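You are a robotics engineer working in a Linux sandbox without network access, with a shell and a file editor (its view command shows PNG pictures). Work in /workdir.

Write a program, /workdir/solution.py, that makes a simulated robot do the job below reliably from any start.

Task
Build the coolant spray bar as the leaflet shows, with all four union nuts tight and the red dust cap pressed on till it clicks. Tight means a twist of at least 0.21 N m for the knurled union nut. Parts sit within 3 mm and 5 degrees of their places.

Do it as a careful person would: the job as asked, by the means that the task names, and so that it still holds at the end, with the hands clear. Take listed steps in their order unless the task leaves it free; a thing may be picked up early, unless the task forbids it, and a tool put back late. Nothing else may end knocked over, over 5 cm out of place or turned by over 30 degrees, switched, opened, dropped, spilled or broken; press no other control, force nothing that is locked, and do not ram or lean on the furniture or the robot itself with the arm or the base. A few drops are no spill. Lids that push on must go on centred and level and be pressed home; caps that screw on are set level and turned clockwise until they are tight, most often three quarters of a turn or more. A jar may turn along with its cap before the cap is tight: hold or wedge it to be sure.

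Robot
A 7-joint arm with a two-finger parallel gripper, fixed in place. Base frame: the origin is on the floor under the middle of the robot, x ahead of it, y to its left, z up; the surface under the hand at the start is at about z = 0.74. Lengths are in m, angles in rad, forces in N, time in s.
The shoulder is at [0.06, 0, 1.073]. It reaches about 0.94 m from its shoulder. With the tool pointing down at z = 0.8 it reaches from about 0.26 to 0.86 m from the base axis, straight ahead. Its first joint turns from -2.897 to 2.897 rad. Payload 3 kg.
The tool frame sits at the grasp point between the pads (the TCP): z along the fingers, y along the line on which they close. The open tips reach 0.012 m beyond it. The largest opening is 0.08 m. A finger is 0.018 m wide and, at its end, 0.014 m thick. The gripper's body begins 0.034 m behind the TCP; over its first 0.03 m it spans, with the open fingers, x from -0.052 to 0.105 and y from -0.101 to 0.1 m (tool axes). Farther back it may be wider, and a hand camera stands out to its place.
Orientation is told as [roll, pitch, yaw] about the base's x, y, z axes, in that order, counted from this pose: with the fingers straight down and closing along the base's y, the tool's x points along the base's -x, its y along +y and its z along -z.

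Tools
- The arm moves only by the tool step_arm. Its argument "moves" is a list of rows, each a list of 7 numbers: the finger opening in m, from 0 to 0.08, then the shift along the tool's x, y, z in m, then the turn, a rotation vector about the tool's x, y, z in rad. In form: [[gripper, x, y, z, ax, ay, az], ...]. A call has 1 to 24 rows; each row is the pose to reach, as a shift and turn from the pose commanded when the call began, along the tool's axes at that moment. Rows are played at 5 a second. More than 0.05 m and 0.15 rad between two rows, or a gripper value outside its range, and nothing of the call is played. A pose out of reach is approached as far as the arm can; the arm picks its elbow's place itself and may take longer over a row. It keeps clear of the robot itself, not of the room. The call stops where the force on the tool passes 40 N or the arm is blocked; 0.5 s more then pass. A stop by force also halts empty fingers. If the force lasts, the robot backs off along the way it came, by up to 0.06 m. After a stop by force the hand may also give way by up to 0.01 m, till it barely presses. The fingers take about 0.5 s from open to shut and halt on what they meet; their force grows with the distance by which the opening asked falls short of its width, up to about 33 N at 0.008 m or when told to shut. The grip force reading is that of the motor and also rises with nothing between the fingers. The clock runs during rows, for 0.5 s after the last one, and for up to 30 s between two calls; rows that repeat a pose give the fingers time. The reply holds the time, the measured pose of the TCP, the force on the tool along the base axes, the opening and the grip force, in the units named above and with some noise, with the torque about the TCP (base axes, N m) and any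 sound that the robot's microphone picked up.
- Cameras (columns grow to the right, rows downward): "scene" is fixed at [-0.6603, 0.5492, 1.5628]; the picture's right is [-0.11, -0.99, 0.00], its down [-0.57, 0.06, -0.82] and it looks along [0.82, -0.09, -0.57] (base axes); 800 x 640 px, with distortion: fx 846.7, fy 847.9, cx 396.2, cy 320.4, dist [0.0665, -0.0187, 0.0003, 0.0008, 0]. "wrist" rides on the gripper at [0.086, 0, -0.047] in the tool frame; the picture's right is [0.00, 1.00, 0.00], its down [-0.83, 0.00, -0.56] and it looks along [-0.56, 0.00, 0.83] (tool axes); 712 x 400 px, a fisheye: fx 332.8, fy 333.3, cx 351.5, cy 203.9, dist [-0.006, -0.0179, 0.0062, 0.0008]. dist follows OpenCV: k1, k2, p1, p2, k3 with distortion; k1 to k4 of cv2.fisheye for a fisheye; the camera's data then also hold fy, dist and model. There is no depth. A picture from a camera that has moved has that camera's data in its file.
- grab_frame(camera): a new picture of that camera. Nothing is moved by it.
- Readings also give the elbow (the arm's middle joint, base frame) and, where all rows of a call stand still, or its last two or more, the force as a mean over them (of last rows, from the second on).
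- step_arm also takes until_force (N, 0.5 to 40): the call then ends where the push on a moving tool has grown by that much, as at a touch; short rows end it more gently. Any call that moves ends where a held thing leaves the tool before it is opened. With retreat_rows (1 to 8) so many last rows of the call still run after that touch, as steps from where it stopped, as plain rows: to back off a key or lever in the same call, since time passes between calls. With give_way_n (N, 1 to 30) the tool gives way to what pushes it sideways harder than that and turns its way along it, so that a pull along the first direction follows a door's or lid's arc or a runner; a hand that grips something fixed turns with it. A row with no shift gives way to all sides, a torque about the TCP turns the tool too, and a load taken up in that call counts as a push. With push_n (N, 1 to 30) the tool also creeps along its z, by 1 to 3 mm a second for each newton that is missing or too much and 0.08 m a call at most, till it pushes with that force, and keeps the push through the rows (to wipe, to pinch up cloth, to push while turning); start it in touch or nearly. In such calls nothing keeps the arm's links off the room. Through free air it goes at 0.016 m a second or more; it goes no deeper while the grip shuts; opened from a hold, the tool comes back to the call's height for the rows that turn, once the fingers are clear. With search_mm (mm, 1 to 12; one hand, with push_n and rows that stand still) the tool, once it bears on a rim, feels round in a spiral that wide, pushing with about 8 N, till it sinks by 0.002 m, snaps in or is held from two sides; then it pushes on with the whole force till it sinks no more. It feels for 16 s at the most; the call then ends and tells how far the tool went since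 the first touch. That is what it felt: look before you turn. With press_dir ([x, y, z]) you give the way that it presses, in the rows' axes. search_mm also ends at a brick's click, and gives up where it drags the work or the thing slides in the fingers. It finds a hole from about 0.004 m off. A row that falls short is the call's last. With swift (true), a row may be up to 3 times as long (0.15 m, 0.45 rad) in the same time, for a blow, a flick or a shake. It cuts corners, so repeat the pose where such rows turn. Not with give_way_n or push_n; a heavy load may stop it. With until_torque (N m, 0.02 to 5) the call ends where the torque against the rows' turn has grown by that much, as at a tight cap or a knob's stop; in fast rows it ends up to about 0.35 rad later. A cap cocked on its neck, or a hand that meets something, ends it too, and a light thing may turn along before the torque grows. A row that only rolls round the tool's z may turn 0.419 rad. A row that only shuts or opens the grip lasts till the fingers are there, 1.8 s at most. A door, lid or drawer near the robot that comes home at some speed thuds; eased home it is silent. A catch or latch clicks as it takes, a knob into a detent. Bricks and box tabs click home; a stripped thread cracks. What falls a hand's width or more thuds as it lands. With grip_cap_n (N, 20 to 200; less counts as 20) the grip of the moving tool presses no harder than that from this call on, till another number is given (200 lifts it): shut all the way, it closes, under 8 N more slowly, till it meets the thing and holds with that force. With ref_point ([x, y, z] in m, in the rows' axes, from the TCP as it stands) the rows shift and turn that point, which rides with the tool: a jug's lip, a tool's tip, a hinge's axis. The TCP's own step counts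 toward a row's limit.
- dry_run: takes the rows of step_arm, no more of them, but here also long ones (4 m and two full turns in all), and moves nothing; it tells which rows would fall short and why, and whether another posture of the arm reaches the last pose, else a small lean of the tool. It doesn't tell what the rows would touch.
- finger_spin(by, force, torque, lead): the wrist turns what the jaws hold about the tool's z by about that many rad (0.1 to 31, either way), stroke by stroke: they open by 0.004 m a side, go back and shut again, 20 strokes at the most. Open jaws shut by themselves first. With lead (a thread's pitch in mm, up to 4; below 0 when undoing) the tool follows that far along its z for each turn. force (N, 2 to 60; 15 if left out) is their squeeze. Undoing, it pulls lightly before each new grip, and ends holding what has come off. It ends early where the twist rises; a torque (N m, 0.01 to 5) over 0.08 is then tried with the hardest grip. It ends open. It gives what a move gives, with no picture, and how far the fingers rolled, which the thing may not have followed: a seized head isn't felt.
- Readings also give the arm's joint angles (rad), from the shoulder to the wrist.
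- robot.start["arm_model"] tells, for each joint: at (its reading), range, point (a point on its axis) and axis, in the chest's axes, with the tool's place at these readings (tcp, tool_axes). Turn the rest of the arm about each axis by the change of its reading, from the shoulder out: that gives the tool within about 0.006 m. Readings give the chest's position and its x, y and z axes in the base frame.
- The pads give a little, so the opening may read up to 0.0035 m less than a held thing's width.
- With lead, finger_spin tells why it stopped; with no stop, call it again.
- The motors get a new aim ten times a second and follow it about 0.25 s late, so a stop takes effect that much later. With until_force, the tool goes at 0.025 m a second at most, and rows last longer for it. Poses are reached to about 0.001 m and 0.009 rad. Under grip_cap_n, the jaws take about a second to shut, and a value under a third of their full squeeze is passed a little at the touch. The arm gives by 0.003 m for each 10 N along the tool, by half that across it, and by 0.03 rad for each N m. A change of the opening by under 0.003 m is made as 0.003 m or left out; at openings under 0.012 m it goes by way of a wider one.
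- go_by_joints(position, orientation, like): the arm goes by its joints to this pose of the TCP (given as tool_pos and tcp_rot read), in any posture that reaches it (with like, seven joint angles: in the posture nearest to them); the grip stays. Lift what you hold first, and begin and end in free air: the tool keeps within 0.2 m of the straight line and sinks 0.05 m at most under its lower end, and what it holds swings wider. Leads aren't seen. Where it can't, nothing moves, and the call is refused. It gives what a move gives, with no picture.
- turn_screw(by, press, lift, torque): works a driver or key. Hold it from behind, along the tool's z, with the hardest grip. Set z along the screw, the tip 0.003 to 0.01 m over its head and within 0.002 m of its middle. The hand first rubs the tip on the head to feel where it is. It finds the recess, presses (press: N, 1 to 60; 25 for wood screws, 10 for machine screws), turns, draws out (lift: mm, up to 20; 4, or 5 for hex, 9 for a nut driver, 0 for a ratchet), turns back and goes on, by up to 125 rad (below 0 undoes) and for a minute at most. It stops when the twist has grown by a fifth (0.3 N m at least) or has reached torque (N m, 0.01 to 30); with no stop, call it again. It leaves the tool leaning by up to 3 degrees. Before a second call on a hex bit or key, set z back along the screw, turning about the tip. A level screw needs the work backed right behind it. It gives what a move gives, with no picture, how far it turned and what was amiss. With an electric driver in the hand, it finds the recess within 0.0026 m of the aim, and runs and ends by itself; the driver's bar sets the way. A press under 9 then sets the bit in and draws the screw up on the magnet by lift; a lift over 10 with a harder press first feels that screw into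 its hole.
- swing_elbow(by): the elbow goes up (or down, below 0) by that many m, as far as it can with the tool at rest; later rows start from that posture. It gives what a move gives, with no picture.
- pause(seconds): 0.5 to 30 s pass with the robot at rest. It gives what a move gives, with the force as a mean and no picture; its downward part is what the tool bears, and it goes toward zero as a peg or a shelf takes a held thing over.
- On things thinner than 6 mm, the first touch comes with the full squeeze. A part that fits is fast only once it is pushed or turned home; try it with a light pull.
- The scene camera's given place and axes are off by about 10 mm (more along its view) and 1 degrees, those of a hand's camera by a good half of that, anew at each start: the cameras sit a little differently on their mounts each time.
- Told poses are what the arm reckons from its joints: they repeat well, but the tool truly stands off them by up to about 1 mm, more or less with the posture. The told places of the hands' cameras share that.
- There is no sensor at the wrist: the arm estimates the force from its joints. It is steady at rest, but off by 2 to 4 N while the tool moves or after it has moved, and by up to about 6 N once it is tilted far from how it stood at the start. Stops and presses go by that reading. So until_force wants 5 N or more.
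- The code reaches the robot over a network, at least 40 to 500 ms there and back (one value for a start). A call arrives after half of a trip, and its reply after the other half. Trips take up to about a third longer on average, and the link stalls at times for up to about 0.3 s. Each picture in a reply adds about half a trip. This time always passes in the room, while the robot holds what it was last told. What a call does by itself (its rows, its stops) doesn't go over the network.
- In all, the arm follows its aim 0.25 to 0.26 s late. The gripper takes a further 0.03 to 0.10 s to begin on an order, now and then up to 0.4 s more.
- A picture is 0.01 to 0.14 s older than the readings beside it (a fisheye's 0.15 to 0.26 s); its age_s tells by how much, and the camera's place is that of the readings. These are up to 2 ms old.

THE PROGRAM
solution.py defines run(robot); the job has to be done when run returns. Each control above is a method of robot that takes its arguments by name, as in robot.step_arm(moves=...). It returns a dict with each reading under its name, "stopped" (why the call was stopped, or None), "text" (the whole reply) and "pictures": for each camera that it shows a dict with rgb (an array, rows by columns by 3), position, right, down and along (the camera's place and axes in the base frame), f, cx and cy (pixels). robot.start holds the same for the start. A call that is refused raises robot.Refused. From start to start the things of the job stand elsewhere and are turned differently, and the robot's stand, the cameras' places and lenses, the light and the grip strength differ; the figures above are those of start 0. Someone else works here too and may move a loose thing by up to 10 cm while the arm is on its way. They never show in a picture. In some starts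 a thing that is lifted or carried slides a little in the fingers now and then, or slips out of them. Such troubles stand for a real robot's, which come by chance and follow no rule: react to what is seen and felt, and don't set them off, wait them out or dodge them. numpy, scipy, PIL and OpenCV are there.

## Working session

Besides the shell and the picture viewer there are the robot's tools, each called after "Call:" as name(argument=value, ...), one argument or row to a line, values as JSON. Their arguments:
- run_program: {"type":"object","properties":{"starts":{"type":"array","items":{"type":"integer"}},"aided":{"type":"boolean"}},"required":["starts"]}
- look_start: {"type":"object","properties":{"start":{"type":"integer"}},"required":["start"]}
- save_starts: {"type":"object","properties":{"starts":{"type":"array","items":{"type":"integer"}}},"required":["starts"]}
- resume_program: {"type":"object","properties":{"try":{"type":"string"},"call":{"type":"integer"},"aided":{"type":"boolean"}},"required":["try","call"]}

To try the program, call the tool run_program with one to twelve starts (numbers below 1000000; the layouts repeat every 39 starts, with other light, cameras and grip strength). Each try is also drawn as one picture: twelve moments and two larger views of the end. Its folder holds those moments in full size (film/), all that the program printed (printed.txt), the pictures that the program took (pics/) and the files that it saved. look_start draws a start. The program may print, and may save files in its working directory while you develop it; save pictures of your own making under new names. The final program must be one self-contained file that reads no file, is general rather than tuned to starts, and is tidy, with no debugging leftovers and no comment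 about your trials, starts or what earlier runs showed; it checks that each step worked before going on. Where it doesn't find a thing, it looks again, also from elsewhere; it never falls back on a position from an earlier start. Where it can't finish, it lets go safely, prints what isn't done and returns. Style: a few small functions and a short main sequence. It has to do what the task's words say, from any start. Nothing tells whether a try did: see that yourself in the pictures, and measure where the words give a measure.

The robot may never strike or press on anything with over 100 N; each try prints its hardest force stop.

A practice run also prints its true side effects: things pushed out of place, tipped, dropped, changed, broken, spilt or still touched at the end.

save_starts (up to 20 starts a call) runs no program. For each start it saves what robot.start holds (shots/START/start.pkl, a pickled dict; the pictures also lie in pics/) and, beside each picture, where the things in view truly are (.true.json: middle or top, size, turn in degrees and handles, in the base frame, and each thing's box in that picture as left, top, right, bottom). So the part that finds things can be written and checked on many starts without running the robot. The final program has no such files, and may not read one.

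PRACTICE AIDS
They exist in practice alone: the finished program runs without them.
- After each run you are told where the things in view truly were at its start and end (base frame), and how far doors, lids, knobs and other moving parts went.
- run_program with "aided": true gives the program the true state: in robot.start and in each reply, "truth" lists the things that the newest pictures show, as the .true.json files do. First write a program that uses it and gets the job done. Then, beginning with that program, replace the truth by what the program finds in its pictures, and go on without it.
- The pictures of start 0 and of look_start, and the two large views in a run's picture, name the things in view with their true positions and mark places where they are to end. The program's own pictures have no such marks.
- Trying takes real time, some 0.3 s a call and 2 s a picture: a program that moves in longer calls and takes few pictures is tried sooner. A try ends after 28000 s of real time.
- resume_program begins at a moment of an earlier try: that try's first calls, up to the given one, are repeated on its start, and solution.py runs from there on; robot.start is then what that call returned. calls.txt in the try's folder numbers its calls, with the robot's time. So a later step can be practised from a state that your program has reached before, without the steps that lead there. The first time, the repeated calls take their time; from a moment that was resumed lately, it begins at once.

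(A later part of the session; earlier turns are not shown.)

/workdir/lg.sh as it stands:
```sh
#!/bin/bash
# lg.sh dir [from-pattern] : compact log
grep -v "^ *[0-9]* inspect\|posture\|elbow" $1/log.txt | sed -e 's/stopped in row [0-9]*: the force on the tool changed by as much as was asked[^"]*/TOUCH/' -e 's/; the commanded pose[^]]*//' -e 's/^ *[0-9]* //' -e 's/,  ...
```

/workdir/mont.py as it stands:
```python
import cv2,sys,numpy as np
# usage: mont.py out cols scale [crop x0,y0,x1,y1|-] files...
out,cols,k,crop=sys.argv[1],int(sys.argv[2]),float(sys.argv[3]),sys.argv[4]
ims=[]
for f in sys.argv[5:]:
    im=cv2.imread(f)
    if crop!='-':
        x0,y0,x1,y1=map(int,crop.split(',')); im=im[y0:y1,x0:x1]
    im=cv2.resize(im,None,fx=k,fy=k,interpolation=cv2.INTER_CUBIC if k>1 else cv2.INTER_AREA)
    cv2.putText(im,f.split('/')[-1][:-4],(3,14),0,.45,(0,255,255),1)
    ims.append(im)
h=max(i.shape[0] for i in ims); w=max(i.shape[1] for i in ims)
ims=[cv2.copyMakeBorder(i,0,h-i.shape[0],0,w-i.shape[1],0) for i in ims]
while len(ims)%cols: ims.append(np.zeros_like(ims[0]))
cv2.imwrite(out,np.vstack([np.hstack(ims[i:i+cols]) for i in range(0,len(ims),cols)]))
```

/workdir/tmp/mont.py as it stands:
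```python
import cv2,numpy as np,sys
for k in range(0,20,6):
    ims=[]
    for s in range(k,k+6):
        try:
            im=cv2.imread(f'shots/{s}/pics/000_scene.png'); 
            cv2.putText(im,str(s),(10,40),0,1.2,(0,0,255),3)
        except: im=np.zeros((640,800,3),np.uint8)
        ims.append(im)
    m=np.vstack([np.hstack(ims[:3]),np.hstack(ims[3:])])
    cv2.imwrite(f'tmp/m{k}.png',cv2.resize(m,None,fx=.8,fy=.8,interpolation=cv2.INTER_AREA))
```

View /workdir/runs/042_start0/film.png

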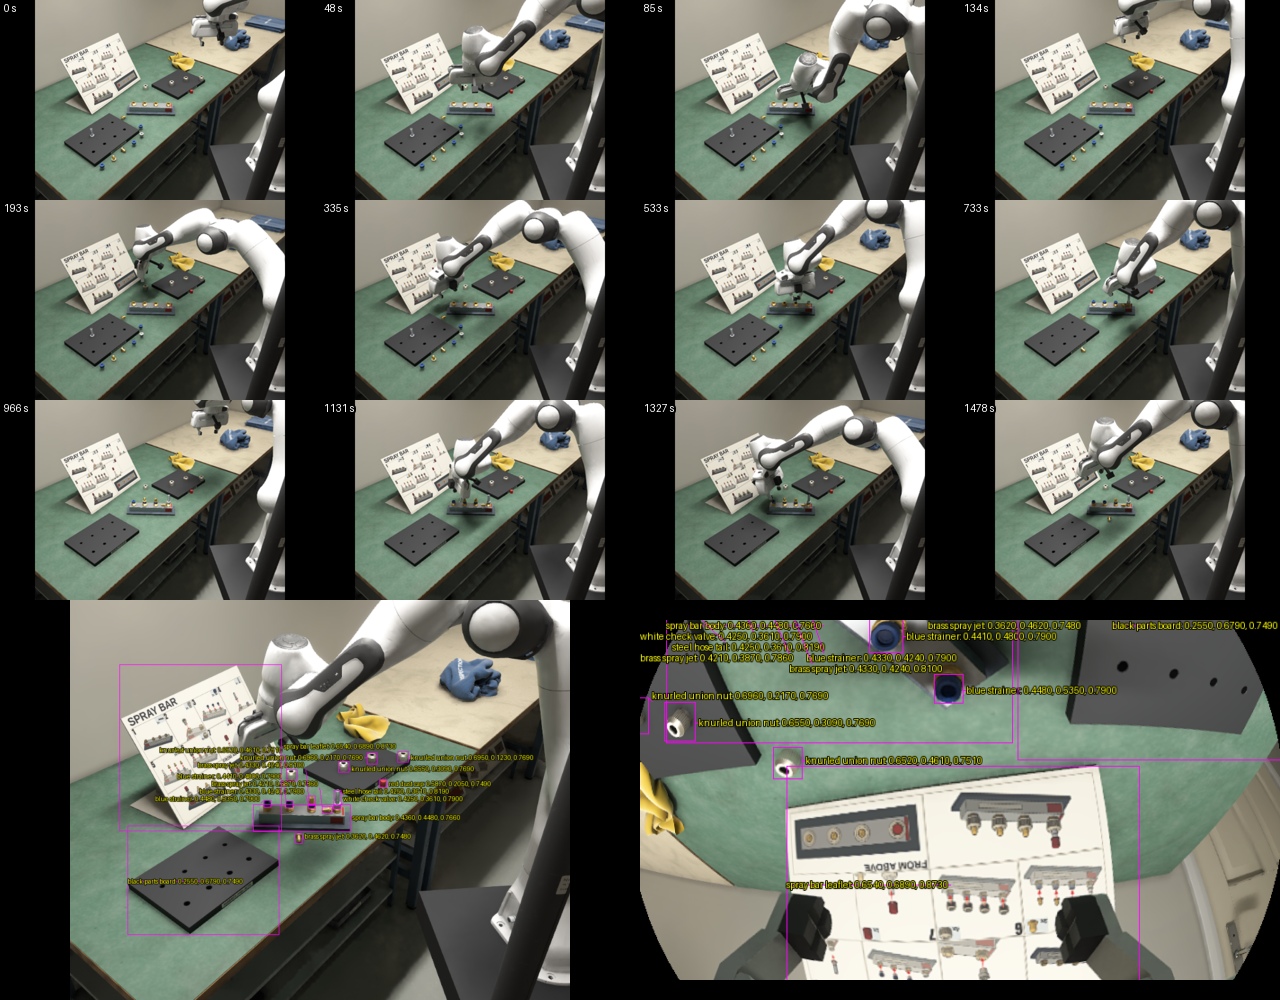

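```bash
cd /workdir && W=220 ./lg.sh runs/042_start3 "tighten',"| head -12; echo ======13; W=220 ./lg.sh runs/042_start13 | head -12;  grep inspect runs/042_start13/log.txt | cut -c1-200 | head -40; echo =====16;  W=200 ./lg.sh runs/042_start16 "strainer',3" | head -70
```

```text
CK 497 ('tighten','nut',0)
TIGHTEN 922.1
  spin [0.603 0.572 0.808 0.    0.    2.007] 1.92
  ! travel [0.5184,0.4146,0.849,-0.002,-0.943,0.0] [0.6026,0.572,0.8431,0.0,0.0,2.0071] 0.037000000000000005
  ! tighten Trouble('there is no clear way')
BACK_OFF 922.1
  done back_off None
REVIEW 924.4
  done review None
CK 498 ('tighten','nut',0)
TIGHTEN 924.4
  spin [0.603 0.572 0.808 0.    0.    2.007] 1.92
======13
bar [0.5632 0.5772 0.5354] [-3.3 -4.8  3.2  9.5 12.6  3. ]
search
search
berth [0.5632 0.5772 0.5354] [0.5343 0.5441 0.1165] [0.6593 0.7042 0.7458 0.7892]
CK 264 drag
DRAG_BAR 601.5
  ! drag_bar Trouble('there is no room to take hold of the bar')
BACK_OFF 601.5
  done back_off None
bar [0.5631 0.5772 0.535 ] [-3.5 -4.1  2.2 10.4 13.3  3.2]
berth [0.5632 0.5772 0.5354] [0.5343 0.5441 0.1165] [0.6593 0.7042 0.7458 0.7892]
CK 321 drag
  184 inspect [0.208 0.688] ['valve [209.6, 690.9, 748.2] t76 f0.69', 'tail [237.8, 655.2, 761.5] t0 f0.65']
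  195 inspect [0.268 0.744] ['strainer [267.1, 746.3, 756.0] t0 f0.69']
  219 inspect [0.28  0.624] ['jet [276.3, 621.9, 747.6] t102 f0.49', 'tail [237.8, 654.9, 761.5] t0 f0.68']
  233 inspect [0.348 0.568] ['strainer [379.2, 537.1, 751.0] t0 f0.75', 'strainer [348.1, 563.9, 751.0] t0 f0.68']
  247 inspect [0.448 0.672] ['jet [450.8, 675.0, 766.2] t0 f0.71']
  262 inspect [0.456 0.588] ['jet [459.3, 586.5, 747.6] t102 f0.62']
  379 inspect [0.5   0.576] ['jet [459.7, 586.8, 747.6] t102 f0.50']
  519 inspect [0.484 0.528] ['jet [483.8, 530.6, 790.0] t0 f0.32']
  640 inspect [0.544 0.576] ['jet [543.3, 564.6, 799.4] t102 f0.29']
  695 inspect [0.588 0.588] ['jet [593.0, 594.0, 799.4] t102 f0.29', 'jet [543.3, 564.6, 799.4] t102 f0.29']
  796 inspect [0.636 0.62 ] ['jet [593.0, 594.0, 799.4] t102 f0.29']
  816 inspect [0.692 0.404] ['nut [689.1, 398.1, 769.5] t0 f0.68']
  851 inspect [0.828 0.464] []
  868 inspect [0.756 0.344] ['nut [747.8, 341.2, 769.5] t0 f0.64']
  892 inspect [0.812 0.296] ['cap [854.3, 282.8, 767.0] t0 f0.59', 'nut [803.9, 294.3, 769.5] t0 f0.67']
  923 inspect [0.924 0.236] []
  992 inspect [0.924 0.236] []
 1009 inspect [0.832 0.468] ['nut [814.9, 461.3, 769.5] t0 f0.58']
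 1059 inspect [0.636 0.616] ['jet [638.4, 621.0, 791.4] t42 f0.40', 'jet [593.0, 594.0, 799.4] t102 f0.29']
 1089 inspect [0.652 0.664] ['nut [681.7, 625.5, 755.0] t90 f0.45', 'jet [638.4, 621.0, 791.4] t42 f0.40']
 1125 inspect [0.524 0.528] ['nut [541.5, 560.8, 806.8] t90 f0.29']
 1161 inspect [0.54  0.576] ['jet [541.6, 566.0, 790.2] t47 f0.47']
=====16
CK 279 ('place','strainer',3)
PICK jet [542.2,374.0,799.4] t102 f0.28 -> 0.74 w18.0 pitch [0. 0.] t 592.6
  refit jet [541.3,373.1,799.4] t102 f0.23  TRUE [424.0,501.0,752.0] t0
  lower 0.8131 left -0.3 t605.6 [0.5416,0.3741,0.8128] F[2.7,0.3,0.5] w0.026 []
  lower 0.8051 left 0.1 t607.1 [0.5413,0.3737,0.8052] F[1.3,0.3,1.3] w0.026 []
  ! pick Trouble('the fingers missed the jet')
BACK_OFF 623.6
  done back_off None
REVIEW 636.6
  done review None
CK 298 ('place','strainer',3)
PICK strainer [298.9,558.8,751.0] t180 f0.66 -> 0.74 w17.0 pitch [ 52. -28.] t 636.6
  refit strainer [299.0,559.4,751.0] t180 f0.81  TRUE [298.0,559.0,751.0] t180
  lower 0.7640 left -0.8 t650.5 [0.2951,0.5582,0.7632] F[1.8,0.5,3.0] w0.0255 []
  lower 0.7560 left 1.0 t652.0 [0.2946,0.5582,0.757] F[1.8,0.5,2.9] w0.0255 []
  picked [6.9,0.1,0.5] -128 t654.8 [0.2947,0.5577,0.7767] F[2.0,1.5,-0.7] w0.0169 []
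PUT_DOWN 654.8
  > t657.2 [0.3052,0.5456,0.8296] F[1.4,1.7,0.3] w0.0 ['the held thing left the tool]
  ! travel [0.3052,0.5456,0.8296,-0.005,0.597,3.1782] [0.343,0.5011,0.8241,0.0,-0.4887,2.3727] 0.0
  ! put_down Trouble('the arm was stopped: the held thing left the tool
BACK_OFF 657.2
  HEARD 310 step_arm ['heard: thud'] ['heard']
  done back_off None
REVIEW 659.3
PERCH strainer [] last f0.00  TRUE [568.0,421.0,790.0] t0
  done review None
CK 316 ('place','strainer',3)
search
search
search
  ! place Trouble('there is no strainer that can be taken')
BACK_OFF 1274.9
  done back_off None
REVIEW 1285.6
PERCH strainer [] last f0.00  TRUE [568.0,421.0,790.0] t0
  done review None
CK 572 ('place','strainer',3)
search
search
search
  ! place Trouble('there is no strainer that can be taken')
BACK_OFF 1867.7
  done back_off None
REVIEW 1875.1
PERCH strainer [] last f0.00  TRUE [568.0,421.0,790.0] t0
  done review None
CK 820 ('place','strainer',3)
search
search
search
  ! place Trouble('there is no strainer that can be taken')
BACK_OFF 2450.6
  done back_off None
REVIEW 2453.5
PERCH strainer [] last f0.00  TRUE [568.0,421.0,790.0] t0
  done review None
CK 1063 ('place','strainer',3)
search
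search
search
  ! place Trouble('there is no strainer that can be taken')
BACK_OFF 3162.7
  done back_off None
end 3173.4
```

```bash
cd /workdir && echo ======14; W=200 ./lg.sh runs/042_start14 | grep -v "^ *port\|IS_SEATED\|back_off\|BACK_OFF\|done review" | head -130
```

```text
======14
bar [ 0.6233  0.4285 -0.8239] [ 1.7 -4.4 -4.6 -5.2  0.7  2.8]
search
CK 195 ('place','valve',0)
PICK jet [567.1,490.7,799.2] t102 f0.29 -> 0.74 w18.0 pitch [0. 0.] t 474.9
  refit jet [566.0,491.1,799.2] t102 f0.16  TRUE [484.0,569.0,767.0] t0
  ! pick Trouble('the jet is not where it was')
REVIEW 513.0
CK 205 ('place','valve',0)
PICK jet [550.3,488.1,803.8] t180 f0.28 -> 0.74 w18.0 pitch [0. 0.] t 513.0
  refit jet [549.3,488.7,803.8] t180 f0.00  TRUE [484.0,569.0,767.0] t0
  ! pick Trouble('the jet is not where it was')
REVIEW 545.8
CK 215 ('place','valve',0)
PICK valve [330.3,503.6,748.2] t76 f0.56 -> 0.758 w19.5 pitch [0. 0.] t 545.8
  refit valve [330.3,503.1,748.2] t76 f0.65  TRUE [330.0,504.0,748.0] t76
  lower 0.7637 left -0.0 t559.4 [0.3273,0.5016,0.7637] F[-0.9,0.2,0.5] w0.0278 []
  lower 0.7557 left -0.1 t560.9 [0.3278,0.5014,0.7556] F[0.7,-0.3,-1.1] w0.0278 []
  picked [-13.0,-4.8,10.2] 76 t563.6 [0.3273,0.5016,0.776] F[1.8,0.2,-2.6] w0.0179 []
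PUT_DOWN 563.6
  lower 0.7824 left -0.6 t570.3 [0.3856,0.5373,0.7818] F[-0.5,0.3,-2.0] w0.0179 []
  lower 0.7744 left 0.4 t571.8 [0.3855,0.5374,0.7748] F[0.3,0.8,-0.4] w0.0179 []
  done put_down None
PICK valve [388.9,536.1,766.2] t76 f0.57 -> port w17.0 pitch [-12.  64.] t 584.8
  refit valve [388.2,536.4,766.2] t76 f0.53  TRUE [388.0,537.0,766.0] t76
  lower 0.7840 left -0.6 t599.8 [0.3739,0.5399,0.7834] F[-0.8,-0.6,-0.5] w0.0244 []
  lower 0.7760 left 0.3 t601.2 [0.3742,0.5397,0.7763] F[0.8,-0.5,-1.1] w0.0244 []
  picked [-21.9,0.3,17.6] 64 t603.9 [0.3736,0.5398,0.7969] F[-0.3,1.5,-1.3] w0.0168 []
INSERT 603.9
  inhand [-21.8,-0.0,17.8] 64.2 f0.61 [563.5,493.1,817.9]  TRUE [563.0,494.0,817.0] t0
  aim [559.1,497.4,806.1] [  0.   64.2 135. ]
  lower 0.8066 left 0.6 t622.6 [0.559,0.4977,0.8072] F[0.4,-0.5,1.6] w0.0168 []
  seated valve  [-0.7,0.4,1.5] f0.65  TRUE [563.0,494.0,790.0] t0
CK 260 ('place','strainer',1)
PICK strainer [343.6,597.1,756.0] t0 f0.69 -> port w17.0 pitch [0. 0.] t 626.6
  refit strainer [344.0,597.1,756.0] t0 f0.61  TRUE [343.0,598.0,756.0] t0
  lower 0.7790 left -0.2 t639.0 [0.3445,0.5973,0.7788] F[0.4,-0.6,-0.2] w0.0244 []
  lower 0.7710 left 0.4 t640.5 [0.3446,0.5974,0.7714] F[0.0,0.3,-2.0] w0.0244 []
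  picked [-0.1,0.5,26.2] 0 t643.2 [0.3439,0.5971,0.791] F[0.5,0.9,-0.8] w0.0172 []
INSERT 643.2
  inhand [-0.0,-0.1,26.2] -0.1 f0.57 [607.1,445.7,816.8]  TRUE [606.0,447.0,817.0] t0
  aim [606.9,446.2,804.5] [  0.   -0.1 134.9]
  lower 0.8050 left 0.4 t655.4 [0.6071,0.4457,0.8054] F[0.0,-2.7,0.0] w0.0172 []
  seated strainer  [-0.1,0.0,-0.1] f0.62  TRUE [606.0,447.0,790.0] t0
CK 282 ('place','strainer',2)
PICK strainer [214.7,611.2,751.0] t0 f0.61 -> port w17.0 pitch [0. 0.] t 659.4
  refit strainer [215.1,611.1,751.0] t0 f0.66  TRUE [214.0,612.0,751.0] t0
  lower 0.7740 left -0.1 t670.1 [0.2148,0.6125,0.7739] F[0.0,1.1,-0.8] w0.0254 []
  lower 0.7660 left -0.2 t671.6 [0.2153,0.6121,0.7658] F[-0.7,-0.3,-1.5] w0.0254 []
  picked [0.1,1.1,25.9] 0 t674.3 [0.2149,0.6112,0.7858] F[0.2,0.0,-2.4] w0.0169 []
INSERT 674.3
  > t677.3 [0.4096,0.5182,0.8344] F[1.3,0.4,-1.0] w0.0 ['the held thing left the tool]
  ! travel [0.4096,0.5182,0.8344,-0.002,-0.002,2.647] [0.645,0.405,0.8316,0.0,0.0,2.3562] 0.0
  ! insert Trouble('the arm was stopped: the held thing left the tool
REVIEW 679.2
PERCH strainer [] last f0.00  TRUE [606.0,447.0,790.0] t0
CK 299 ('place','strainer',2)
search
PICK strainer [359.2,542.0,769.0] t0 f0.62 -> port w17.0 pitch [0. 0.] t 950.3
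  refit strainer [359.6,542.1,769.0] t0 f0.61  TRUE [358.0,542.0,769.0] t0
  lower 0.7920 left -0.2 t960.7 [0.3598,0.5423,0.7918] F[0.3,0.0,-0.4] w0.0252 []
  lower 0.7840 left 0.3 t962.2 [0.3599,0.5422,0.7843] F[-0.3,-0.4,-0.5] w0.0252 []
  picked [-0.4,0.1,26.2] 0 t964.9 [0.3598,0.5417,0.8037] F[-0.8,-1.2,-1.9] w0.0172 []
INSERT 964.9
  > t967.1 [0.4555,0.4962,0.8337] F[-0.5,-1.3,-1.5] w0.0 ['the held thing left the tool]
  ! travel [0.4555,0.4962,0.8337,0.003,0.002,3.1452] [0.645,0.405,0.8316,0.0,0.0,3.1416] 0.0
  ! insert Trouble('the arm was stopped: the held thing left the tool
REVIEW 969.0
PERCH strainer [] last f0.00  TRUE [606.0,447.0,790.0] t0
CK 410 ('place','strainer',2)
search
PICK strainer [408.1,518.2,769.0] t0 f0.59 -> port w17.0 pitch [0. 0.] t 1211.4
  refit strainer [408.4,518.4,769.0] t0 f0.57  TRUE [407.0,519.0,769.0] t0
  lower 0.7920 left -0.3 t1219.5 [0.4082,0.5189,0.7917] F[-0.6,-1.4,-0.6] w0.0254 []
  lower 0.7840 left 0.6 t1220.9 [0.4085,0.5187,0.7846] F[-0.4,-0.8,-0.2] w0.0254 []
  picked [-0.0,0.3,26.6] 0 t1223.6 [0.4076,0.5185,0.8038] F[-0.7,-0.3,-2.6] w0.0172 []
INSERT 1223.6
  inhand [-0.1,0.1,26.4] -0.2 f0.48 [645.6,405.2,817.9]  TRUE [645.0,406.0,818.0] t1
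  aim [645.1,405.0,804.8] [  0.   -0.2 180.2]
  lower 0.8053 left 0.2 t1237.9 [0.6454,0.405,0.8055] F[-0.3,-0.4,0.0] w0.0172 []
  seated strainer  [-0.0,-0.1,0.3] f0.53  TRUE [644.0,405.0,790.0] t0
CK 526 ('place','strainer',3)
PICK strainer [516.0,523.1,748.2] t76 f0.50 -> 0.758 w17.0 pitch [24. 24.] t 1242.0
  refit strainer [516.3,523.0,748.2] t76 f0.61  TRUE [515.0,524.0,748.0] t76
  lower 0.7637 left -0.4 t1258.3 [0.5195,0.5193,0.7633] F[1.3,-0.4,-1.6] w0.0252 []
  lower 0.7557 left 2.4 t1259.8 [0.5197,0.5196,0.7581] F[-2.7,-1.7,2.4] w0.025 []
  ! pick Trouble('the fingers missed the strainer')
REVIEW 1279.2
CK 546 ('place','strainer',3)
PICK strainer [516.1,523.1,748.2] t76 f0.48 -> 0.758 w17.0 pitch [24. 24.] t 1279.2
  refit strainer [516.4,523.0,748.2] t76 f0.65  TRUE [515.0,524.0,748.0] t76
  lower 0.7637 left 0.3 t1295.4 [0.52,0.5186,0.764] F[-0.3,-0.1,-0.7] w0.0246 []
  lower 0.7557 left 2.6 t1298.4 [0.5198,0.5186,0.7583] F[-0.6,-1.7,5.3] w0.0243 []
  ! pick Trouble('the fingers missed the strainer')
REVIEW 1317.3
CK 565 ('place','strainer',3)
PICK strainer [516.2,523.1,748.2] t76 f0.48 -> 0.758 w17.0 pitch [24. 24.] t 1317.3
  refit strainer [516.4,523.0,748.2] t76 f0.65  TRUE [515.0,524.0,748.0] t76
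  lower 0.7637 left 0.0 t1335.0 [0.5199,0.5187,0.7637] F[0.1,-0.5,-0.1] w0.0248 []
  lower 0.7557 left 2.3 t1336.7 [0.5203,0.5193,0.758] F[-0.2,-0.3,5.1] w0.0248 []
  ! pick Trouble('the fingers missed the strainer')
REVIEW 1355.5
CK 584 ('place','strainer',3)
PICK strainer [516.0,523.4,748.2] t76 f0.50 -> 0.758 w17.0 pitch [20. 20.] t 1355.5
  refit strainer [516.6,522.9,748.2] t76 f0.66  TRUE [515.0,524.0,748.0] t76
  lower 0.7634 left -0.3 t1369.9 [0.5196,0.519,0.7631] F[0.9,-0.8,-0.7] w0.0244 []
  lower 0.7554 left 0.3 t1371.3 [0.5199,0.5192,0.7557] F[0.1,-0.6,-0.6] w0.0244 []
  picked [-18.1,0.3,4.2] 96 t1374.0 [0.5195,0.5193,0.7752] F[0.0,-0.9,-1.3] w0.0172 []
PUT_DOWN 1374.0
  lower 0.7823 left -0.5 t1384.8 [0.4329,0.5235,0.7818] F[0.4,0.2,0.2] w0.0172 []
  lower 0.7743 left -0.0 t1386.2 [0.4329,0.5234,0.7743] F[0.6,0.2,-0.8] w0.0172 []
  done put_down None
PICK strainer [436.9,518.6,766.2] t76 f0.51 -> port w17.0 pitch [ 28. -48.] t 1400.8
  refit strainer [436.7,518.6,766.2] t76 f0.50  TRUE [436.0,519.0,766.0] t76
  lower 0.7819 left -0.1 t1410.8 [0.4261,0.5315,0.7818] F[1.9,-1.8,-1.8] w0.0252 []
  lower 0.7739 left 0.6 t1412.2 [0.4262,0.5319,0.7745] F[-0.8,-0.3,-1.5] w0.0252 []
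  picked [19.4,0.4,22.5] -48 t1414.9 [0.4263,0.5311,0.7937] F[0.1,0.6,-0.9] w0.0169 []
INSERT 1414.9
  inhand [19.5,-0.1,22.7] -48.2 f0.41 [683.7,365.5,816.9]  TRUE [683.0,366.0,818.0] t0
  aim [682.1,360.7,807.9] [  0.  -48.2  75.2]
  lower 0.8084 left -0.2 t1432.0 [0.6816,0.36,0.8082] F[-1.0,-2.0,0.3] w0.0169 []
  seated strainer  [0.1,0.0,0.0] f0.59  TRUE [683.0,365.0,790.0] t0
CK 629 ('place','tail',0)
PICK tail [283.2,537.9,747.7] t96 f0.58 -> port w11.0 pitch [-24.  72.] t 1436.0
  refit tail [282.4,536.3,747.7] t96 f0.56  TRUE [283.0,538.0,747.0] t96
  lower 0.7637 left -0.0 t1449.0 [0.2786,0.5333,0.7637] F[1.7,-0.2,-0.4] w0.0185 []
  lower 0.7557 left 0.3 t1450.5 [0.2788,0.5331,0.756] F[0.8,0.4,-0.8] w0.0185 []
  picked [-21.6,-0.6,16.1] 72 t1453.2 [0.2787,0.5327,0.7763] F[0.2,2.0,-2.3] w0.0108 []
INSERT 1453.2
  ! insert Refused('row 1 steps farther than a row can; nothing moved')
PUT_DOWN 1456.9
```

```bash
cd /workdir && W=200 ./lg.sh runs/042_start14 | tail -8; tail -8 runs/042_start14/calls.txt; echo ======11; W=190 ./lg.sh runs/042_start11 "jet',1" | grep -v "^ *port\|IS_SEATED\|back_off\|BACK_OFF\|done review\|  lower" | head -120
```

```text
  ! insert Refused('row 1 steps farther than a row can; nothing moved')
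BACK_OFF 1455.5
PUT_DOWN 1456.9
  lower 0.7665 left 0.6 t1464.8 [0.2977,0.5259,0.7671] F[0.2,-0.5,-1.8] w0.0108 []
  lower 0.7585 left -0.6 t1466.8 [0.297,0.526,0.7579] F[0.9,0.0,0.3] w0.0108 ["TOUCH"]
  done put_down None
  done back_off None
end 1476.3
645 1468.0 s step_arm
646 1470.7 s step_arm
647 1472.5 s step_arm
648 1473.6 s pause
649 1473.8 s grab_frame
650 1475.2 s step_arm
651 1476.3 s pause
652 1476.5 s grab_frame
======11
CK 576 ('place','jet',1)
PICK jet [284.0,618.8,752.2] t0 f0.71 -> port w11.0 pitch [0. 0.] t 1132.6
  refit jet [284.0,618.9,752.2] t0 f0.63  TRUE [284.0,618.0,752.0] t0
  picked [1.1,0.2,21.3] 0 t1147.7 [0.2844,0.6192,0.7806] F[-2.0,0.8,-1.3] w0.0106 []
INSERT 1147.7
  inhand [0.9,0.1,20.9] 0.2 f0.45 [569.7,445.4,828.8]  TRUE [570.0,444.0,828.0] t0
  aim [568.2,447.3,818.6] [  0.    0.2 119.8]
  seated jet  [-0.3,-0.2,0.3] f0.62  TRUE [569.0,445.0,810.0] t0
CK 598 ('place','jet',2)
PICK jet [239.5,640.4,752.2] t0 f0.60 -> port w11.0 pitch [0. 0.] t 1164.9
  refit jet [238.8,641.1,752.2] t0 f0.58  TRUE [240.0,640.0,752.0] t0
  picked [0.2,0.4,20.9] 0 t1181.5 [0.2392,0.6408,0.7807] F[-2.9,1.0,-0.7] w0.0108 []
INSERT 1181.5
  inhand [0.0,0.1,20.7] 0.2 f0.42 [621.8,463.1,828.4]  TRUE [622.0,462.0,828.0] t0
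  aim [622.0,463.5,818.2] [  0.    0.2 120. ]
  seated jet  [-0.1,0.3,0.2] f0.66  TRUE [622.0,463.0,810.0] t0
CK 619 ('place','jet',3)
PICK jet [283.7,793.6,747.6] t102 f0.55 -> 0.74 w11.0 pitch [36. 36.] t 1197.8
  refit jet [284.2,793.6,747.6] t102 f0.52  TRUE [284.0,793.0,747.0] t102
  picked [-19.9,-0.6,-7.6] 138 t1218.6 [0.2782,0.7994,0.7761] F[-1.6,0.7,-2.5] w0.0108 []
PUT_DOWN 1218.6
  done put_down None
PICK jet [179.9,664.2,747.6] t102 f0.58 -> port w11.0 pitch [ 48. -54.] t 1244.4
  refit jet [180.0,663.9,747.6] t102 f0.56  TRUE [180.0,663.0,747.0] t102
  picked [10.9,-0.4,21.5] -54 t1262.2 [0.1698,0.668,0.7766] F[-2.4,-2.5,0.7] w0.0104 []
INSERT 1262.2
  inhand [10.9,-0.2,21.6] -53.9 f0.49 [675.0,480.9,827.8]  TRUE [675.0,480.0,827.0] t2
  aim [675.4,468.8,819.4] [  0.  -53.9  89.9]
  seated jet  [0.1,0.0,0.7] f0.64  TRUE [676.0,479.0,810.0] t0
CK 668 ('place','nut',0)
  seated tail  [-0.0,0.4,0.3] f0.61  TRUE [508.0,427.0,819.0] t0
PICK nut [903.3,238.5,769.5] t0 f0.72 -> port w29.0 pitch [36. 36.] t 1288.5
  refit nut [903.3,238.8,769.5] t0 f0.76  TRUE [903.0,239.0,769.0] t0
  picked [-14.2,-0.5,19.0] 36 t1304.4 [0.9034,0.2389,0.8017] F[-4.3,0.7,-0.3] w0.029 []
INSERT 1304.4
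  inhand [-14.2,0.2,19.0] 35.9 f0.61 [508.1,427.2,867.1]  TRUE [508.0,426.0,867.0] t0
  seated tail NO [-0.2,0.3,0.0] f0.21  TRUE [508.0,427.0,819.0] t0
  aim [507.7,426.8,813.8] [-0.  35.9 75.1]
  seated nut  [-0.3,0.6,-0.7] f0.56  TRUE [508.0,427.0,801.0] t0
CK 697 ('place','nut',1)
  seated jet NO [0.0,0.0,0.0] f0.00  TRUE [569.0,445.0,810.0] t0
  seated jet  [-0.3,-0.2,0.4] f0.71  TRUE [569.0,445.0,810.0] t0
PICK nut [750.7,389.9,769.5] t0 f0.64 -> port w29.0 pitch [0. 0.] t 1337.8
  refit nut [750.2,390.6,769.5] t0 f0.65  TRUE [751.0,389.0,769.0] t0
  picked [0.5,-0.6,20.7] 0 t1353.1 [0.75,0.3906,0.7989] F[-1.9,-0.1,-0.7] w0.0288 []
INSERT 1353.1
  > t1355.7 [0.5736,0.4435,0.8564] F[-1.6,0.5,0.7] w0.0 ['the held thing left the tool]
  ! travel [0.5736,0.4435,0.8564,-0.002,0.002,2.355] [0.5689,0.4452,0.8577,0.0,0.0,2.3562] 0.0
  ! insert Trouble('the arm was stopped: the held thing left the tool
REVIEW 1356.9
PERCH nut [] last f0.18  TRUE [508.0,427.0,801.0] t0
  seated jet  [0.0,-0.0,0.1] f0.72  TRUE [569.0,445.0,810.0] t0
CK 723 ('place','nut',1)
  seated jet  [0.1,0.0,0.1] f0.72  TRUE [569.0,445.0,810.0] t0
search
PICK nut [636.2,404.3,755.0] t90 f0.43 -> port w29.0 pitch [ 44. -46.] t 1589.3
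  refit nut [636.0,404.3,755.0] t90 f0.51  TRUE [636.0,404.0,755.0] t90
  ! pick Trouble('the fingers missed the nut')
end 1629.2
```

```bash
cd /workdir && for s in 4 5 8 10 15 25; do echo == $s; grep -h "twists\|HEARD\|  ! \|^ *[0-9]* search\|^ *[0-9]* end" runs/042_start$s/log.txt | sed 's/, //g' | cut -c1-150; done; echo; W=200 ./lg.sh runs/042_start5 "tail',0" | grep -v "^ *port" | head -40
```

```text
== 4
  125 search
 1161   ! pick Trouble('the jet is not where it was')
 1462   ! pick Trouble('the nut is not where it was')
 1496 search
 2236   twists [00100000100001111111]
 2508   twists [0000010000110111111]
 2739   twists [101110000000011111]
 2987   twists [000000000000111111111]
 3044   HEARD 1111 step_arm ['heard: snap'] ['heard']
 3055 end 2285.9
== 5
  121 search
 1278   ! place Trouble('the tail is not seated')
 1310 search
 1632 search
 2469   twists [000011010010011111]
 2676   twists [0000110100111111]
 2908   twists [0000101100000111111]
 3259   twists [010000010110011111]
 3365   HEARD 1228 step_arm ['heard: snap'] ['heard']
 3372 end 2688.5
== 8
  122 search
 1302   ! insert Trouble('the nut does not go in')
 1366 search
 2397   twists [000000000000111011011011]
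 2638   twists [0001100000011110111]
 2923   twists [0000000010000111111011]
 3313   twists [010000100000111101011]
 3364   HEARD 1172 step_arm ['heard: snap'] ['heard']
 3392 end 2610.3
== 10
  131 search
 1914   twists [00010000000101111111]
 2221   twists [00011000000001111111]
 2483   twists [00010000010001111111]
 2700   twists [01011001100001111]
 2740   HEARD 974 step_arm ['heard: snap'] ['heard']
 2747 end 2082.9
== 15
  124 search
 1027   ! pick Trouble('the jet is not where it was')
 1133   ! pick Trouble('the jet is not where it was')
 1200   ! pick Trouble('the nut is not where it was')
 1241   ! pick Trouble('the jet is not where it was')
 1825   twists [001001100111111]
 2071   twists [010010010001011111]
 2339   twists [0001010000001111111]
 2538   twists [001111101000111]
 2616   HEARD 936 step_arm ['heard: snap'] ['heard']
 2623 end 1936.2
== 25
  125 search
  839 search
 1155   ! pick Trouble('the jet is not where it was')
 1842   twists [010001001000111111]
 2117   twists [0000100101000111111]
 2381   twists [010001001100011111]
 2582   twists [1101001010100111]
 2625   HEARD 965 step_arm ['heard: snap'] ['heard']
 2634 end 1960.1

CK 326 ('place','tail',0)
PICK tail [494.3,545.3,747.7] t96 f0.42 -> 0.758 w11.0 pitch [4. 4.] t 686.0
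  refit tail [493.2,546.6,747.7] t96 f0.50  TRUE [494.0,547.0,747.0] t96
  lower 0.7618 left 0.3 t700.4 [0.4962,0.5437,0.7621] F[-1.1,-1.0,0.2] w0.0188 []
  lower 0.7538 left -0.0 t702.1 [0.496,0.5439,0.7538] F[-1.0,-1.6,1.7] w0.0188 []
  picked [24.8,-0.4,5.5] -92 t704.9 [0.4958,0.5435,0.7738] F[-1.1,-1.9,-1.7] w0.0106 []
PUT_DOWN 704.9
  lower 0.7801 left -0.2 t715.9 [0.4018,0.555,0.7799] F[-0.6,-1.2,0.8] w0.0106 []
  lower 0.7721 left 1.5 t718.6 [0.402,0.5553,0.7736] F[-0.5,-2.4,5.4] w0.0106 []
  done put_down None
PICK tail [404.9,552.0,765.7] t96 f0.39 -> port w11.0 pitch [ 52. -44.] t 734.1
  refit tail [404.8,552.4,765.7] t96 f0.30  TRUE [404.0,553.0,765.0] t96
  lower 0.7815 left -0.2 t750.5 [0.4007,0.5577,0.7813] F[1.1,-1.0,0.9] w0.0191 []
  lower 0.7735 left 0.3 t752.0 [0.4007,0.5575,0.7738] F[0.3,-1.2,0.6] w0.0191 []
  picked [12.8,0.5,25.4] -44 t754.7 [0.401,0.5572,0.7935] F[1.8,-0.2,-1.3] w0.0106 []
INSERT 754.7
  inhand [9.2,-0.1,32.3] -27.1 f0.44 [671.0,459.6,831.4]  TRUE [674.0,464.0,834.0] t5
  aim [666.1,454.6,828.8] [ -0.  -27.1  60.3]
  inhand [9.0,0.0,32.1] -27.1 f0.38 [669.2,460.4,828.8]  TRUE [672.0,466.0,830.0] t12
  aim [666.3,454.3,828.4] [  0.  -27.1  60. ]
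  lower 0.8289 left 1.4 t779.1 [0.6666,0.454,0.8303] F[-0.2,-2.5,3.2] w0.0102 []
IS_SEATED 782.0
  seated tail NO [-0.1,-0.1,0.5] f0.13  TRUE [674.0,381.0,747.0] t96
  seated tail NO [-0.2,0.2,-2.2] f0.30  TRUE [674.0,381.0,747.0] t96
  seated tail NO [0.4,0.0,-2.0] f0.22  TRUE [674.0,381.0,747.0] t96
  done is_seated False
  ! place Trouble('the tail is not seated')
BACK_OFF 800.1
  done back_off None
REVIEW 801.4
IS_SEATED 801.4
  seated tail NO [0.3,-0.1,-1.9] f0.23  TRUE [674.0,381.0,747.0] t96
  seated tail NO [0.1,0.2,0.8] f0.09  TRUE [674.0,381.0,747.0] t96
  seated tail NO [-0.2,0.3,-2.1] f0.26  TRUE [674.0,381.0,747.0] t96
  done is_seated False
PERCH tail [] last f0.19  TRUE [674.0,381.0,747.0] t96
IS_SEATED 827.0
  seated valve  [0.1,0.1,-0.3] f0.64  TRUE [670.0,461.0,790.0] t0
  done review None
CK 410 ('place','tail',0)
```

```bash
cd /workdir && python3 - <<'E'
import json,numpy as np
for i,l in enumerate(open('runs/042_start0/views.jsonl')):
    d=json.loads(l)
    if i>=143:
        print(i,d['tag'][:16],np.round(d['p'],3),[(t['centre'],t['tilt'],t['yaw']) for t in d['truth'] if 'jet' in t['name']])
E
sed -n '/CK 616/,$p' runs/042_start0/log.txt | grep "posture\|elbow" | cut -c1-220 | head -30
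```

```text
143 perch [0.443 0.538 0.877] [([0.441, 0.48, 0.81], 0, 129.0), ([0.422, 0.387, 0.786], 102, 154.0), ([0.434, 0.424, 0.81], 0, -124.0)]
144 perch [0.457 0.538 0.878] [([0.441, 0.48, 0.81], 0, 129.0), ([0.422, 0.387, 0.786], 102, 154.0), ([0.434, 0.424, 0.81], 0, -124.0)]
145 is_seated [0.437 0.531 0.858] [([0.441, 0.48, 0.81], 0, 129.0), ([0.422, 0.387, 0.786], 102, 154.0), ([0.434, 0.424, 0.81], 0, -124.0)]
146 mid [0.061 0.419 1.05 ] [([0.441, 0.48, 0.81], 0, 129.0), ([0.422, 0.387, 0.786], 102, 154.0), ([0.434, 0.424, 0.81], 0, -124.0)]
147 mid [0.205 0.394 1.049] [([0.441, 0.48, 0.81], 0, 129.0), ([0.422, 0.387, 0.786], 102, 154.0), ([0.434, 0.424, 0.81], 0, -124.0)]
148 mid [0.33  0.321 1.05 ] [([0.441, 0.48, 0.81], 0, 129.0), ([0.422, 0.387, 0.786], 102, 154.0), ([0.434, 0.424, 0.81], 0, -124.0)]
149 mid [0.424 0.209 1.05 ] [([0.441, 0.48, 0.81], 0, 129.0), ([0.422, 0.387, 0.786], 102, 154.0), ([0.434, 0.424, 0.81], 0, -124.0)]
150 mid [0.474 0.072 1.05 ] [([0.441, 0.48, 0.81], 0, 129.0), ([0.422, 0.387, 0.786], 102, 154.0), ([0.434, 0.424, 0.81], 0, -124.0)]
151 mid [0.71  0.112 1.05 ] [([0.441, 0.48, 0.81], 0, 129.0), ([0.422, 0.387, 0.786], 102, 154.0), ([0.434, 0.424, 0.81], 0, -124.0)]
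152 mid [0.633 0.328 1.051] [([0.441, 0.48, 0.81], 0, 129.0), ([0.422, 0.387, 0.786], 102, 154.0), ([0.434, 0.424, 0.81], 0, -124.0)]
153 mid [0.485 0.504 1.05 ] [([0.441, 0.48, 0.81], 0, 129.0), ([0.422, 0.387, 0.786], 102, 154.0), ([0.434, 0.424, 0.81], 0, -124.0)]
154 mid [0.287 0.62  1.05 ] [([0.441, 0.48, 0.81], 0, 129.0), ([0.422, 0.387, 0.786], 102, 154.0), ([0.434, 0.424, 0.81], 0, -124.0)]
155 mid [0.062 0.659 1.05 ] [([0.441, 0.48, 0.81], 0, 129.0), ([0.422, 0.387, 0.786], 102, 154.0), ([0.434, 0.424, 0.81], 0, -124.0)]
156 mid [0.435 0.452 0.92 ] [([0.441, 0.48, 0.81], 0, 129.0), ([0.422, 0.387, 0.786], 102, 154.0), ([0.434, 0.424, 0.81], 0, -124.0)]
157 mid [0.367 0.422 0.898] [([0.441, 0.48, 0.81], 0, 129.0), ([0.422, 0.387, 0.786], 102, 154.0), ([0.434, 0.424, 0.81], 0, -124.0)]
158 mid [0.409 0.472 0.915] [([0.441, 0.48, 0.81], 0, 129.0), ([0.422, 0.387, 0.786], 102, 154.0), ([0.434, 0.424, 0.81], 0, -124.0)]
159 mid [0.442 0.45  0.921] [([0.441, 0.48, 0.81], 0, 129.0), ([0.422, 0.387, 0.786], 102, 154.0), ([0.434, 0.424, 0.81], 0, -124.0)]
160 i 0.4720 0.5080 [0.47  0.508 0.836] [([0.441, 0.48, 0.81], 0, 129.0), ([0.422, 0.387, 0.786], 102, 154.0), ([0.434, 0.424, 0.81], 0, -124.0)]
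161 i 0.4720 0.5080 [0.483 0.526 0.832] [([0.441, 0.48, 0.81], 0, 129.0), ([0.422, 0.387, 0.786], 102, 154.0), ([0.434, 0.424, 0.81], 0, -124.0)]
162 i 0.4840 0.5520 [0.482 0.55  0.835] [([0.441, 0.48, 0.81], 0, 129.0), ([0.422, 0.387, 0.786], 102, 154.0), ([0.434, 0.424, 0.81], 0, -124.0)]
163 i 0.4840 0.5520 [0.485 0.554 0.836] [([0.441, 0.48, 0.81], 0, 129.0), ([0.422, 0.387, 0.786], 102, 154.0), ([0.434, 0.424, 0.81], 0, -124.0)]
164 i 0.4200 0.3840 [0.418 0.384 0.865] [([0.441, 0.48, 0.81], 0, 129.0), ([0.422, 0.387, 0.786], 102, 154.0), ([0.434, 0.424, 0.81], 0, -124.0)]
165 i 0.4200 0.3840 [0.421 0.385 0.865] [([0.441, 0.48, 0.81], 0, 129.0), ([0.422, 0.387, 0.786], 102, 154.0), ([0.434, 0.424, 0.81], 0, -124.0)]
166 i 0.4640 0.4280 [0.484 0.42  0.832] [([0.441, 0.48, 0.81], 0, 129.0), ([0.422, 0.387, 0.786], 102, 154.0), ([0.434, 0.424, 0.81], 0, -124.0)]
167 i 0.4640 0.4280 [0.445 0.412 0.831] [([0.441, 0.48, 0.81], 0, 129.0), ([0.422, 0.387, 0.786], 102, 154.0), ([0.434, 0.424, 0.81], 0, -124.0)]
168 i 0.4560 0.3920 [0.477 0.392 0.833] [([0.441, 0.48, 0.81], 0, 129.0), ([0.422, 0.387, 0.786], 102, 154.0), ([0.434, 0.424, 0.81], 0, -124.0)]
169 i 0.4560 0.3920 [0.456 0.394 0.836] [([0.441, 0.48, 0.81], 0, 129.0), ([0.422, 0.387, 0.786], 102, 154.0), ([0.434, 0.424, 0.81], 0, -124.0)]
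170 i 0.4560 0.3560 [0.455 0.357 0.836] [([0.441, 0.48, 0.81], 0, 129.0), ([0.422, 0.387, 0.786], 102, 154.0), ([0.434, 0.424, 0.81], 0, -124.0)]
171 i 0.4560 0.3560 [0.477 0.356 0.833] [([0.441, 0.48, 0.81], 0, 129.0), ([0.422, 0.387, 0.786], 102, 154.0), ([0.434, 0.424, 0.81], 0, -124.0)]
172 pick [0.455 0.535 0.819] [([0.353, 0.487, 0.748], 102, -38.0), ([0.421, 0.387, 0.786], 102, 154.0), ([0.433, 0.424, 0.81], 0, -124.0)]
173 i 0.4555 0.5351 [0.453 0.535 0.888] [([0.362, 0.462, 0.748], 102, 112.0), ([0.421, 0.387, 0.786], 102, 154.0), ([0.433, 0.424, 0.81], 0, -124.0)]
174 i 0.4555 0.5351 [0.457 0.537 0.888] [([0.362, 0.462, 0.748], 102, 112.0), ([0.421, 0.387, 0.786], 102, 154.0), ([0.433, 0.424, 0.81], 0, -124.0)]
175 is_seated [0.44  0.527 0.859] [([0.362, 0.462, 0.748], 102, 112.0), ([0.421, 0.387, 0.786], 102, 154.0), ([0.433, 0.424, 0.81], 0, -124.0)]
 2025   elbow [ 0.74 -0.42 -0.55  2.5  -0.25  1.02  0.2 ] [ 0.53 -0.38 -0.35  2.51 -0.15  1.    0.12] [-0.1  0.1  0. ] 1.1
 2072   elbow [ 0.54  0.94  0.52  1.33 -0.46  1.3  -3.05] [ 0.62  0.91  0.4   1.33 -0.36  1.28 -3.1 ] [0.2 0.1 0. ] 1.0
```

```bash
cd /workdir && W=200 ./lg.sh runs/042_start11 | tail -7;  W=200 ./lg.sh runs/042_start8 "nut',1" | head -30; python3 mont.py tmp/c.png 3 0.55 - runs/042_start16/film/*.png 2>&1 | tail -1; ls runs/042_start16/film
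```

```text
  refit nut [636.0,404.3,755.0] t90 f0.51  TRUE [636.0,404.0,755.0] t90
  lower 0.7655 left -0.6 t1604.7 [0.6394,0.3925,0.7649] F[-3.0,2.5,-0.1] w0.0368 []
  lower 0.7575 left 2.5 t1607.3 [0.6393,0.3929,0.76] F[-6.1,4.5,4.4] w0.0368 []
  ! pick Trouble('the fingers missed the nut')
BACK_OFF 1621.7
  done back_off None
end 1629.2
CK 386 ('place','nut',1)
IS_SEATED 756.4
  port [-0.3,0.3,-0.3]
  seated jet  [0.1,-0.1,-0.0] f0.40  TRUE [571.0,438.0,812.0] t23
PICK nut [758.9,228.1,769.5] t0 f0.66 -> port w29.0 pitch [4. 4.] t 758.0
  refit nut [758.9,228.0,769.5] t0 f0.60  TRUE [759.0,228.0,769.0] t0
  lower 0.7880 left 0.3 t767.6 [0.7615,0.2244,0.7883] F[-2.2,-1.8,0.4] w0.0367 []
  lower 0.7800 left 0.3 t769.3 [0.7615,0.2245,0.7803] F[-3.2,0.2,0.4] w0.0367 []
  picked [-5.9,0.3,21.7] 4 t772.1 [0.7615,0.2245,0.8002] F[-2.6,-1.6,-0.8] w0.0292 []
INSERT 772.1
  inhand [-6.1,0.2,21.6] 4.2 f0.55 [570.7,437.3,848.4]  TRUE [571.0,437.0,848.0] t1
  port [-0.2,-0.0,-0.1]
  seated jet NO [0.3,0.2,0.0] f0.24  TRUE [571.0,438.0,812.0] t23
  aim [571.2,433.1,811.2] [  0.    4.2 104.8]
  lower 0.8117 left 12.4 t789.7 [0.571,0.4334,0.8241] F[-2.1,0.0,2.3] w0.0292 ["TOUCH"]
  lower 0.8117 left 11.8 t809.9 [0.5702,0.4324,0.8235] F[-1.1,0.7,0.9] w0.0292 ["TOUCH"]
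  ! insert Trouble('the nut does not go in')
BACK_OFF 809.9
PUT_DOWN 812.2
  lower 0.7713 left -0.2 t818.5 [0.6442,0.3284,0.7711] F[-2.4,-2.2,-0.1] w0.0292 []
  lower 0.7633 left 0.4 t820.0 [0.6447,0.3285,0.7637] F[-2.9,-1.8,0.1] w0.0292 []
  done put_down None
  done back_off None
REVIEW 835.2
IS_SEATED 835.2
  port [0.1,0.2,0.0]
  seated jet NO [-0.2,0.1,-2.2] f0.00  TRUE [614.0,472.0,810.0] t0
  port [-0.1,0.1,-0.0]
  seated jet NO [0.0,0.1,-0.2] f0.00  TRUE [614.0,472.0,810.0] t0
  port [-0.1,0.1,0.1]
00_0s.png
01_48s.png
02_139s.png
03_222s.png
04_419s.png
05_816s.png
06_1009s.png
07_1403s.png
08_1739s.png
09_2153s.png
10_2949s.png
11_3174s.png
```

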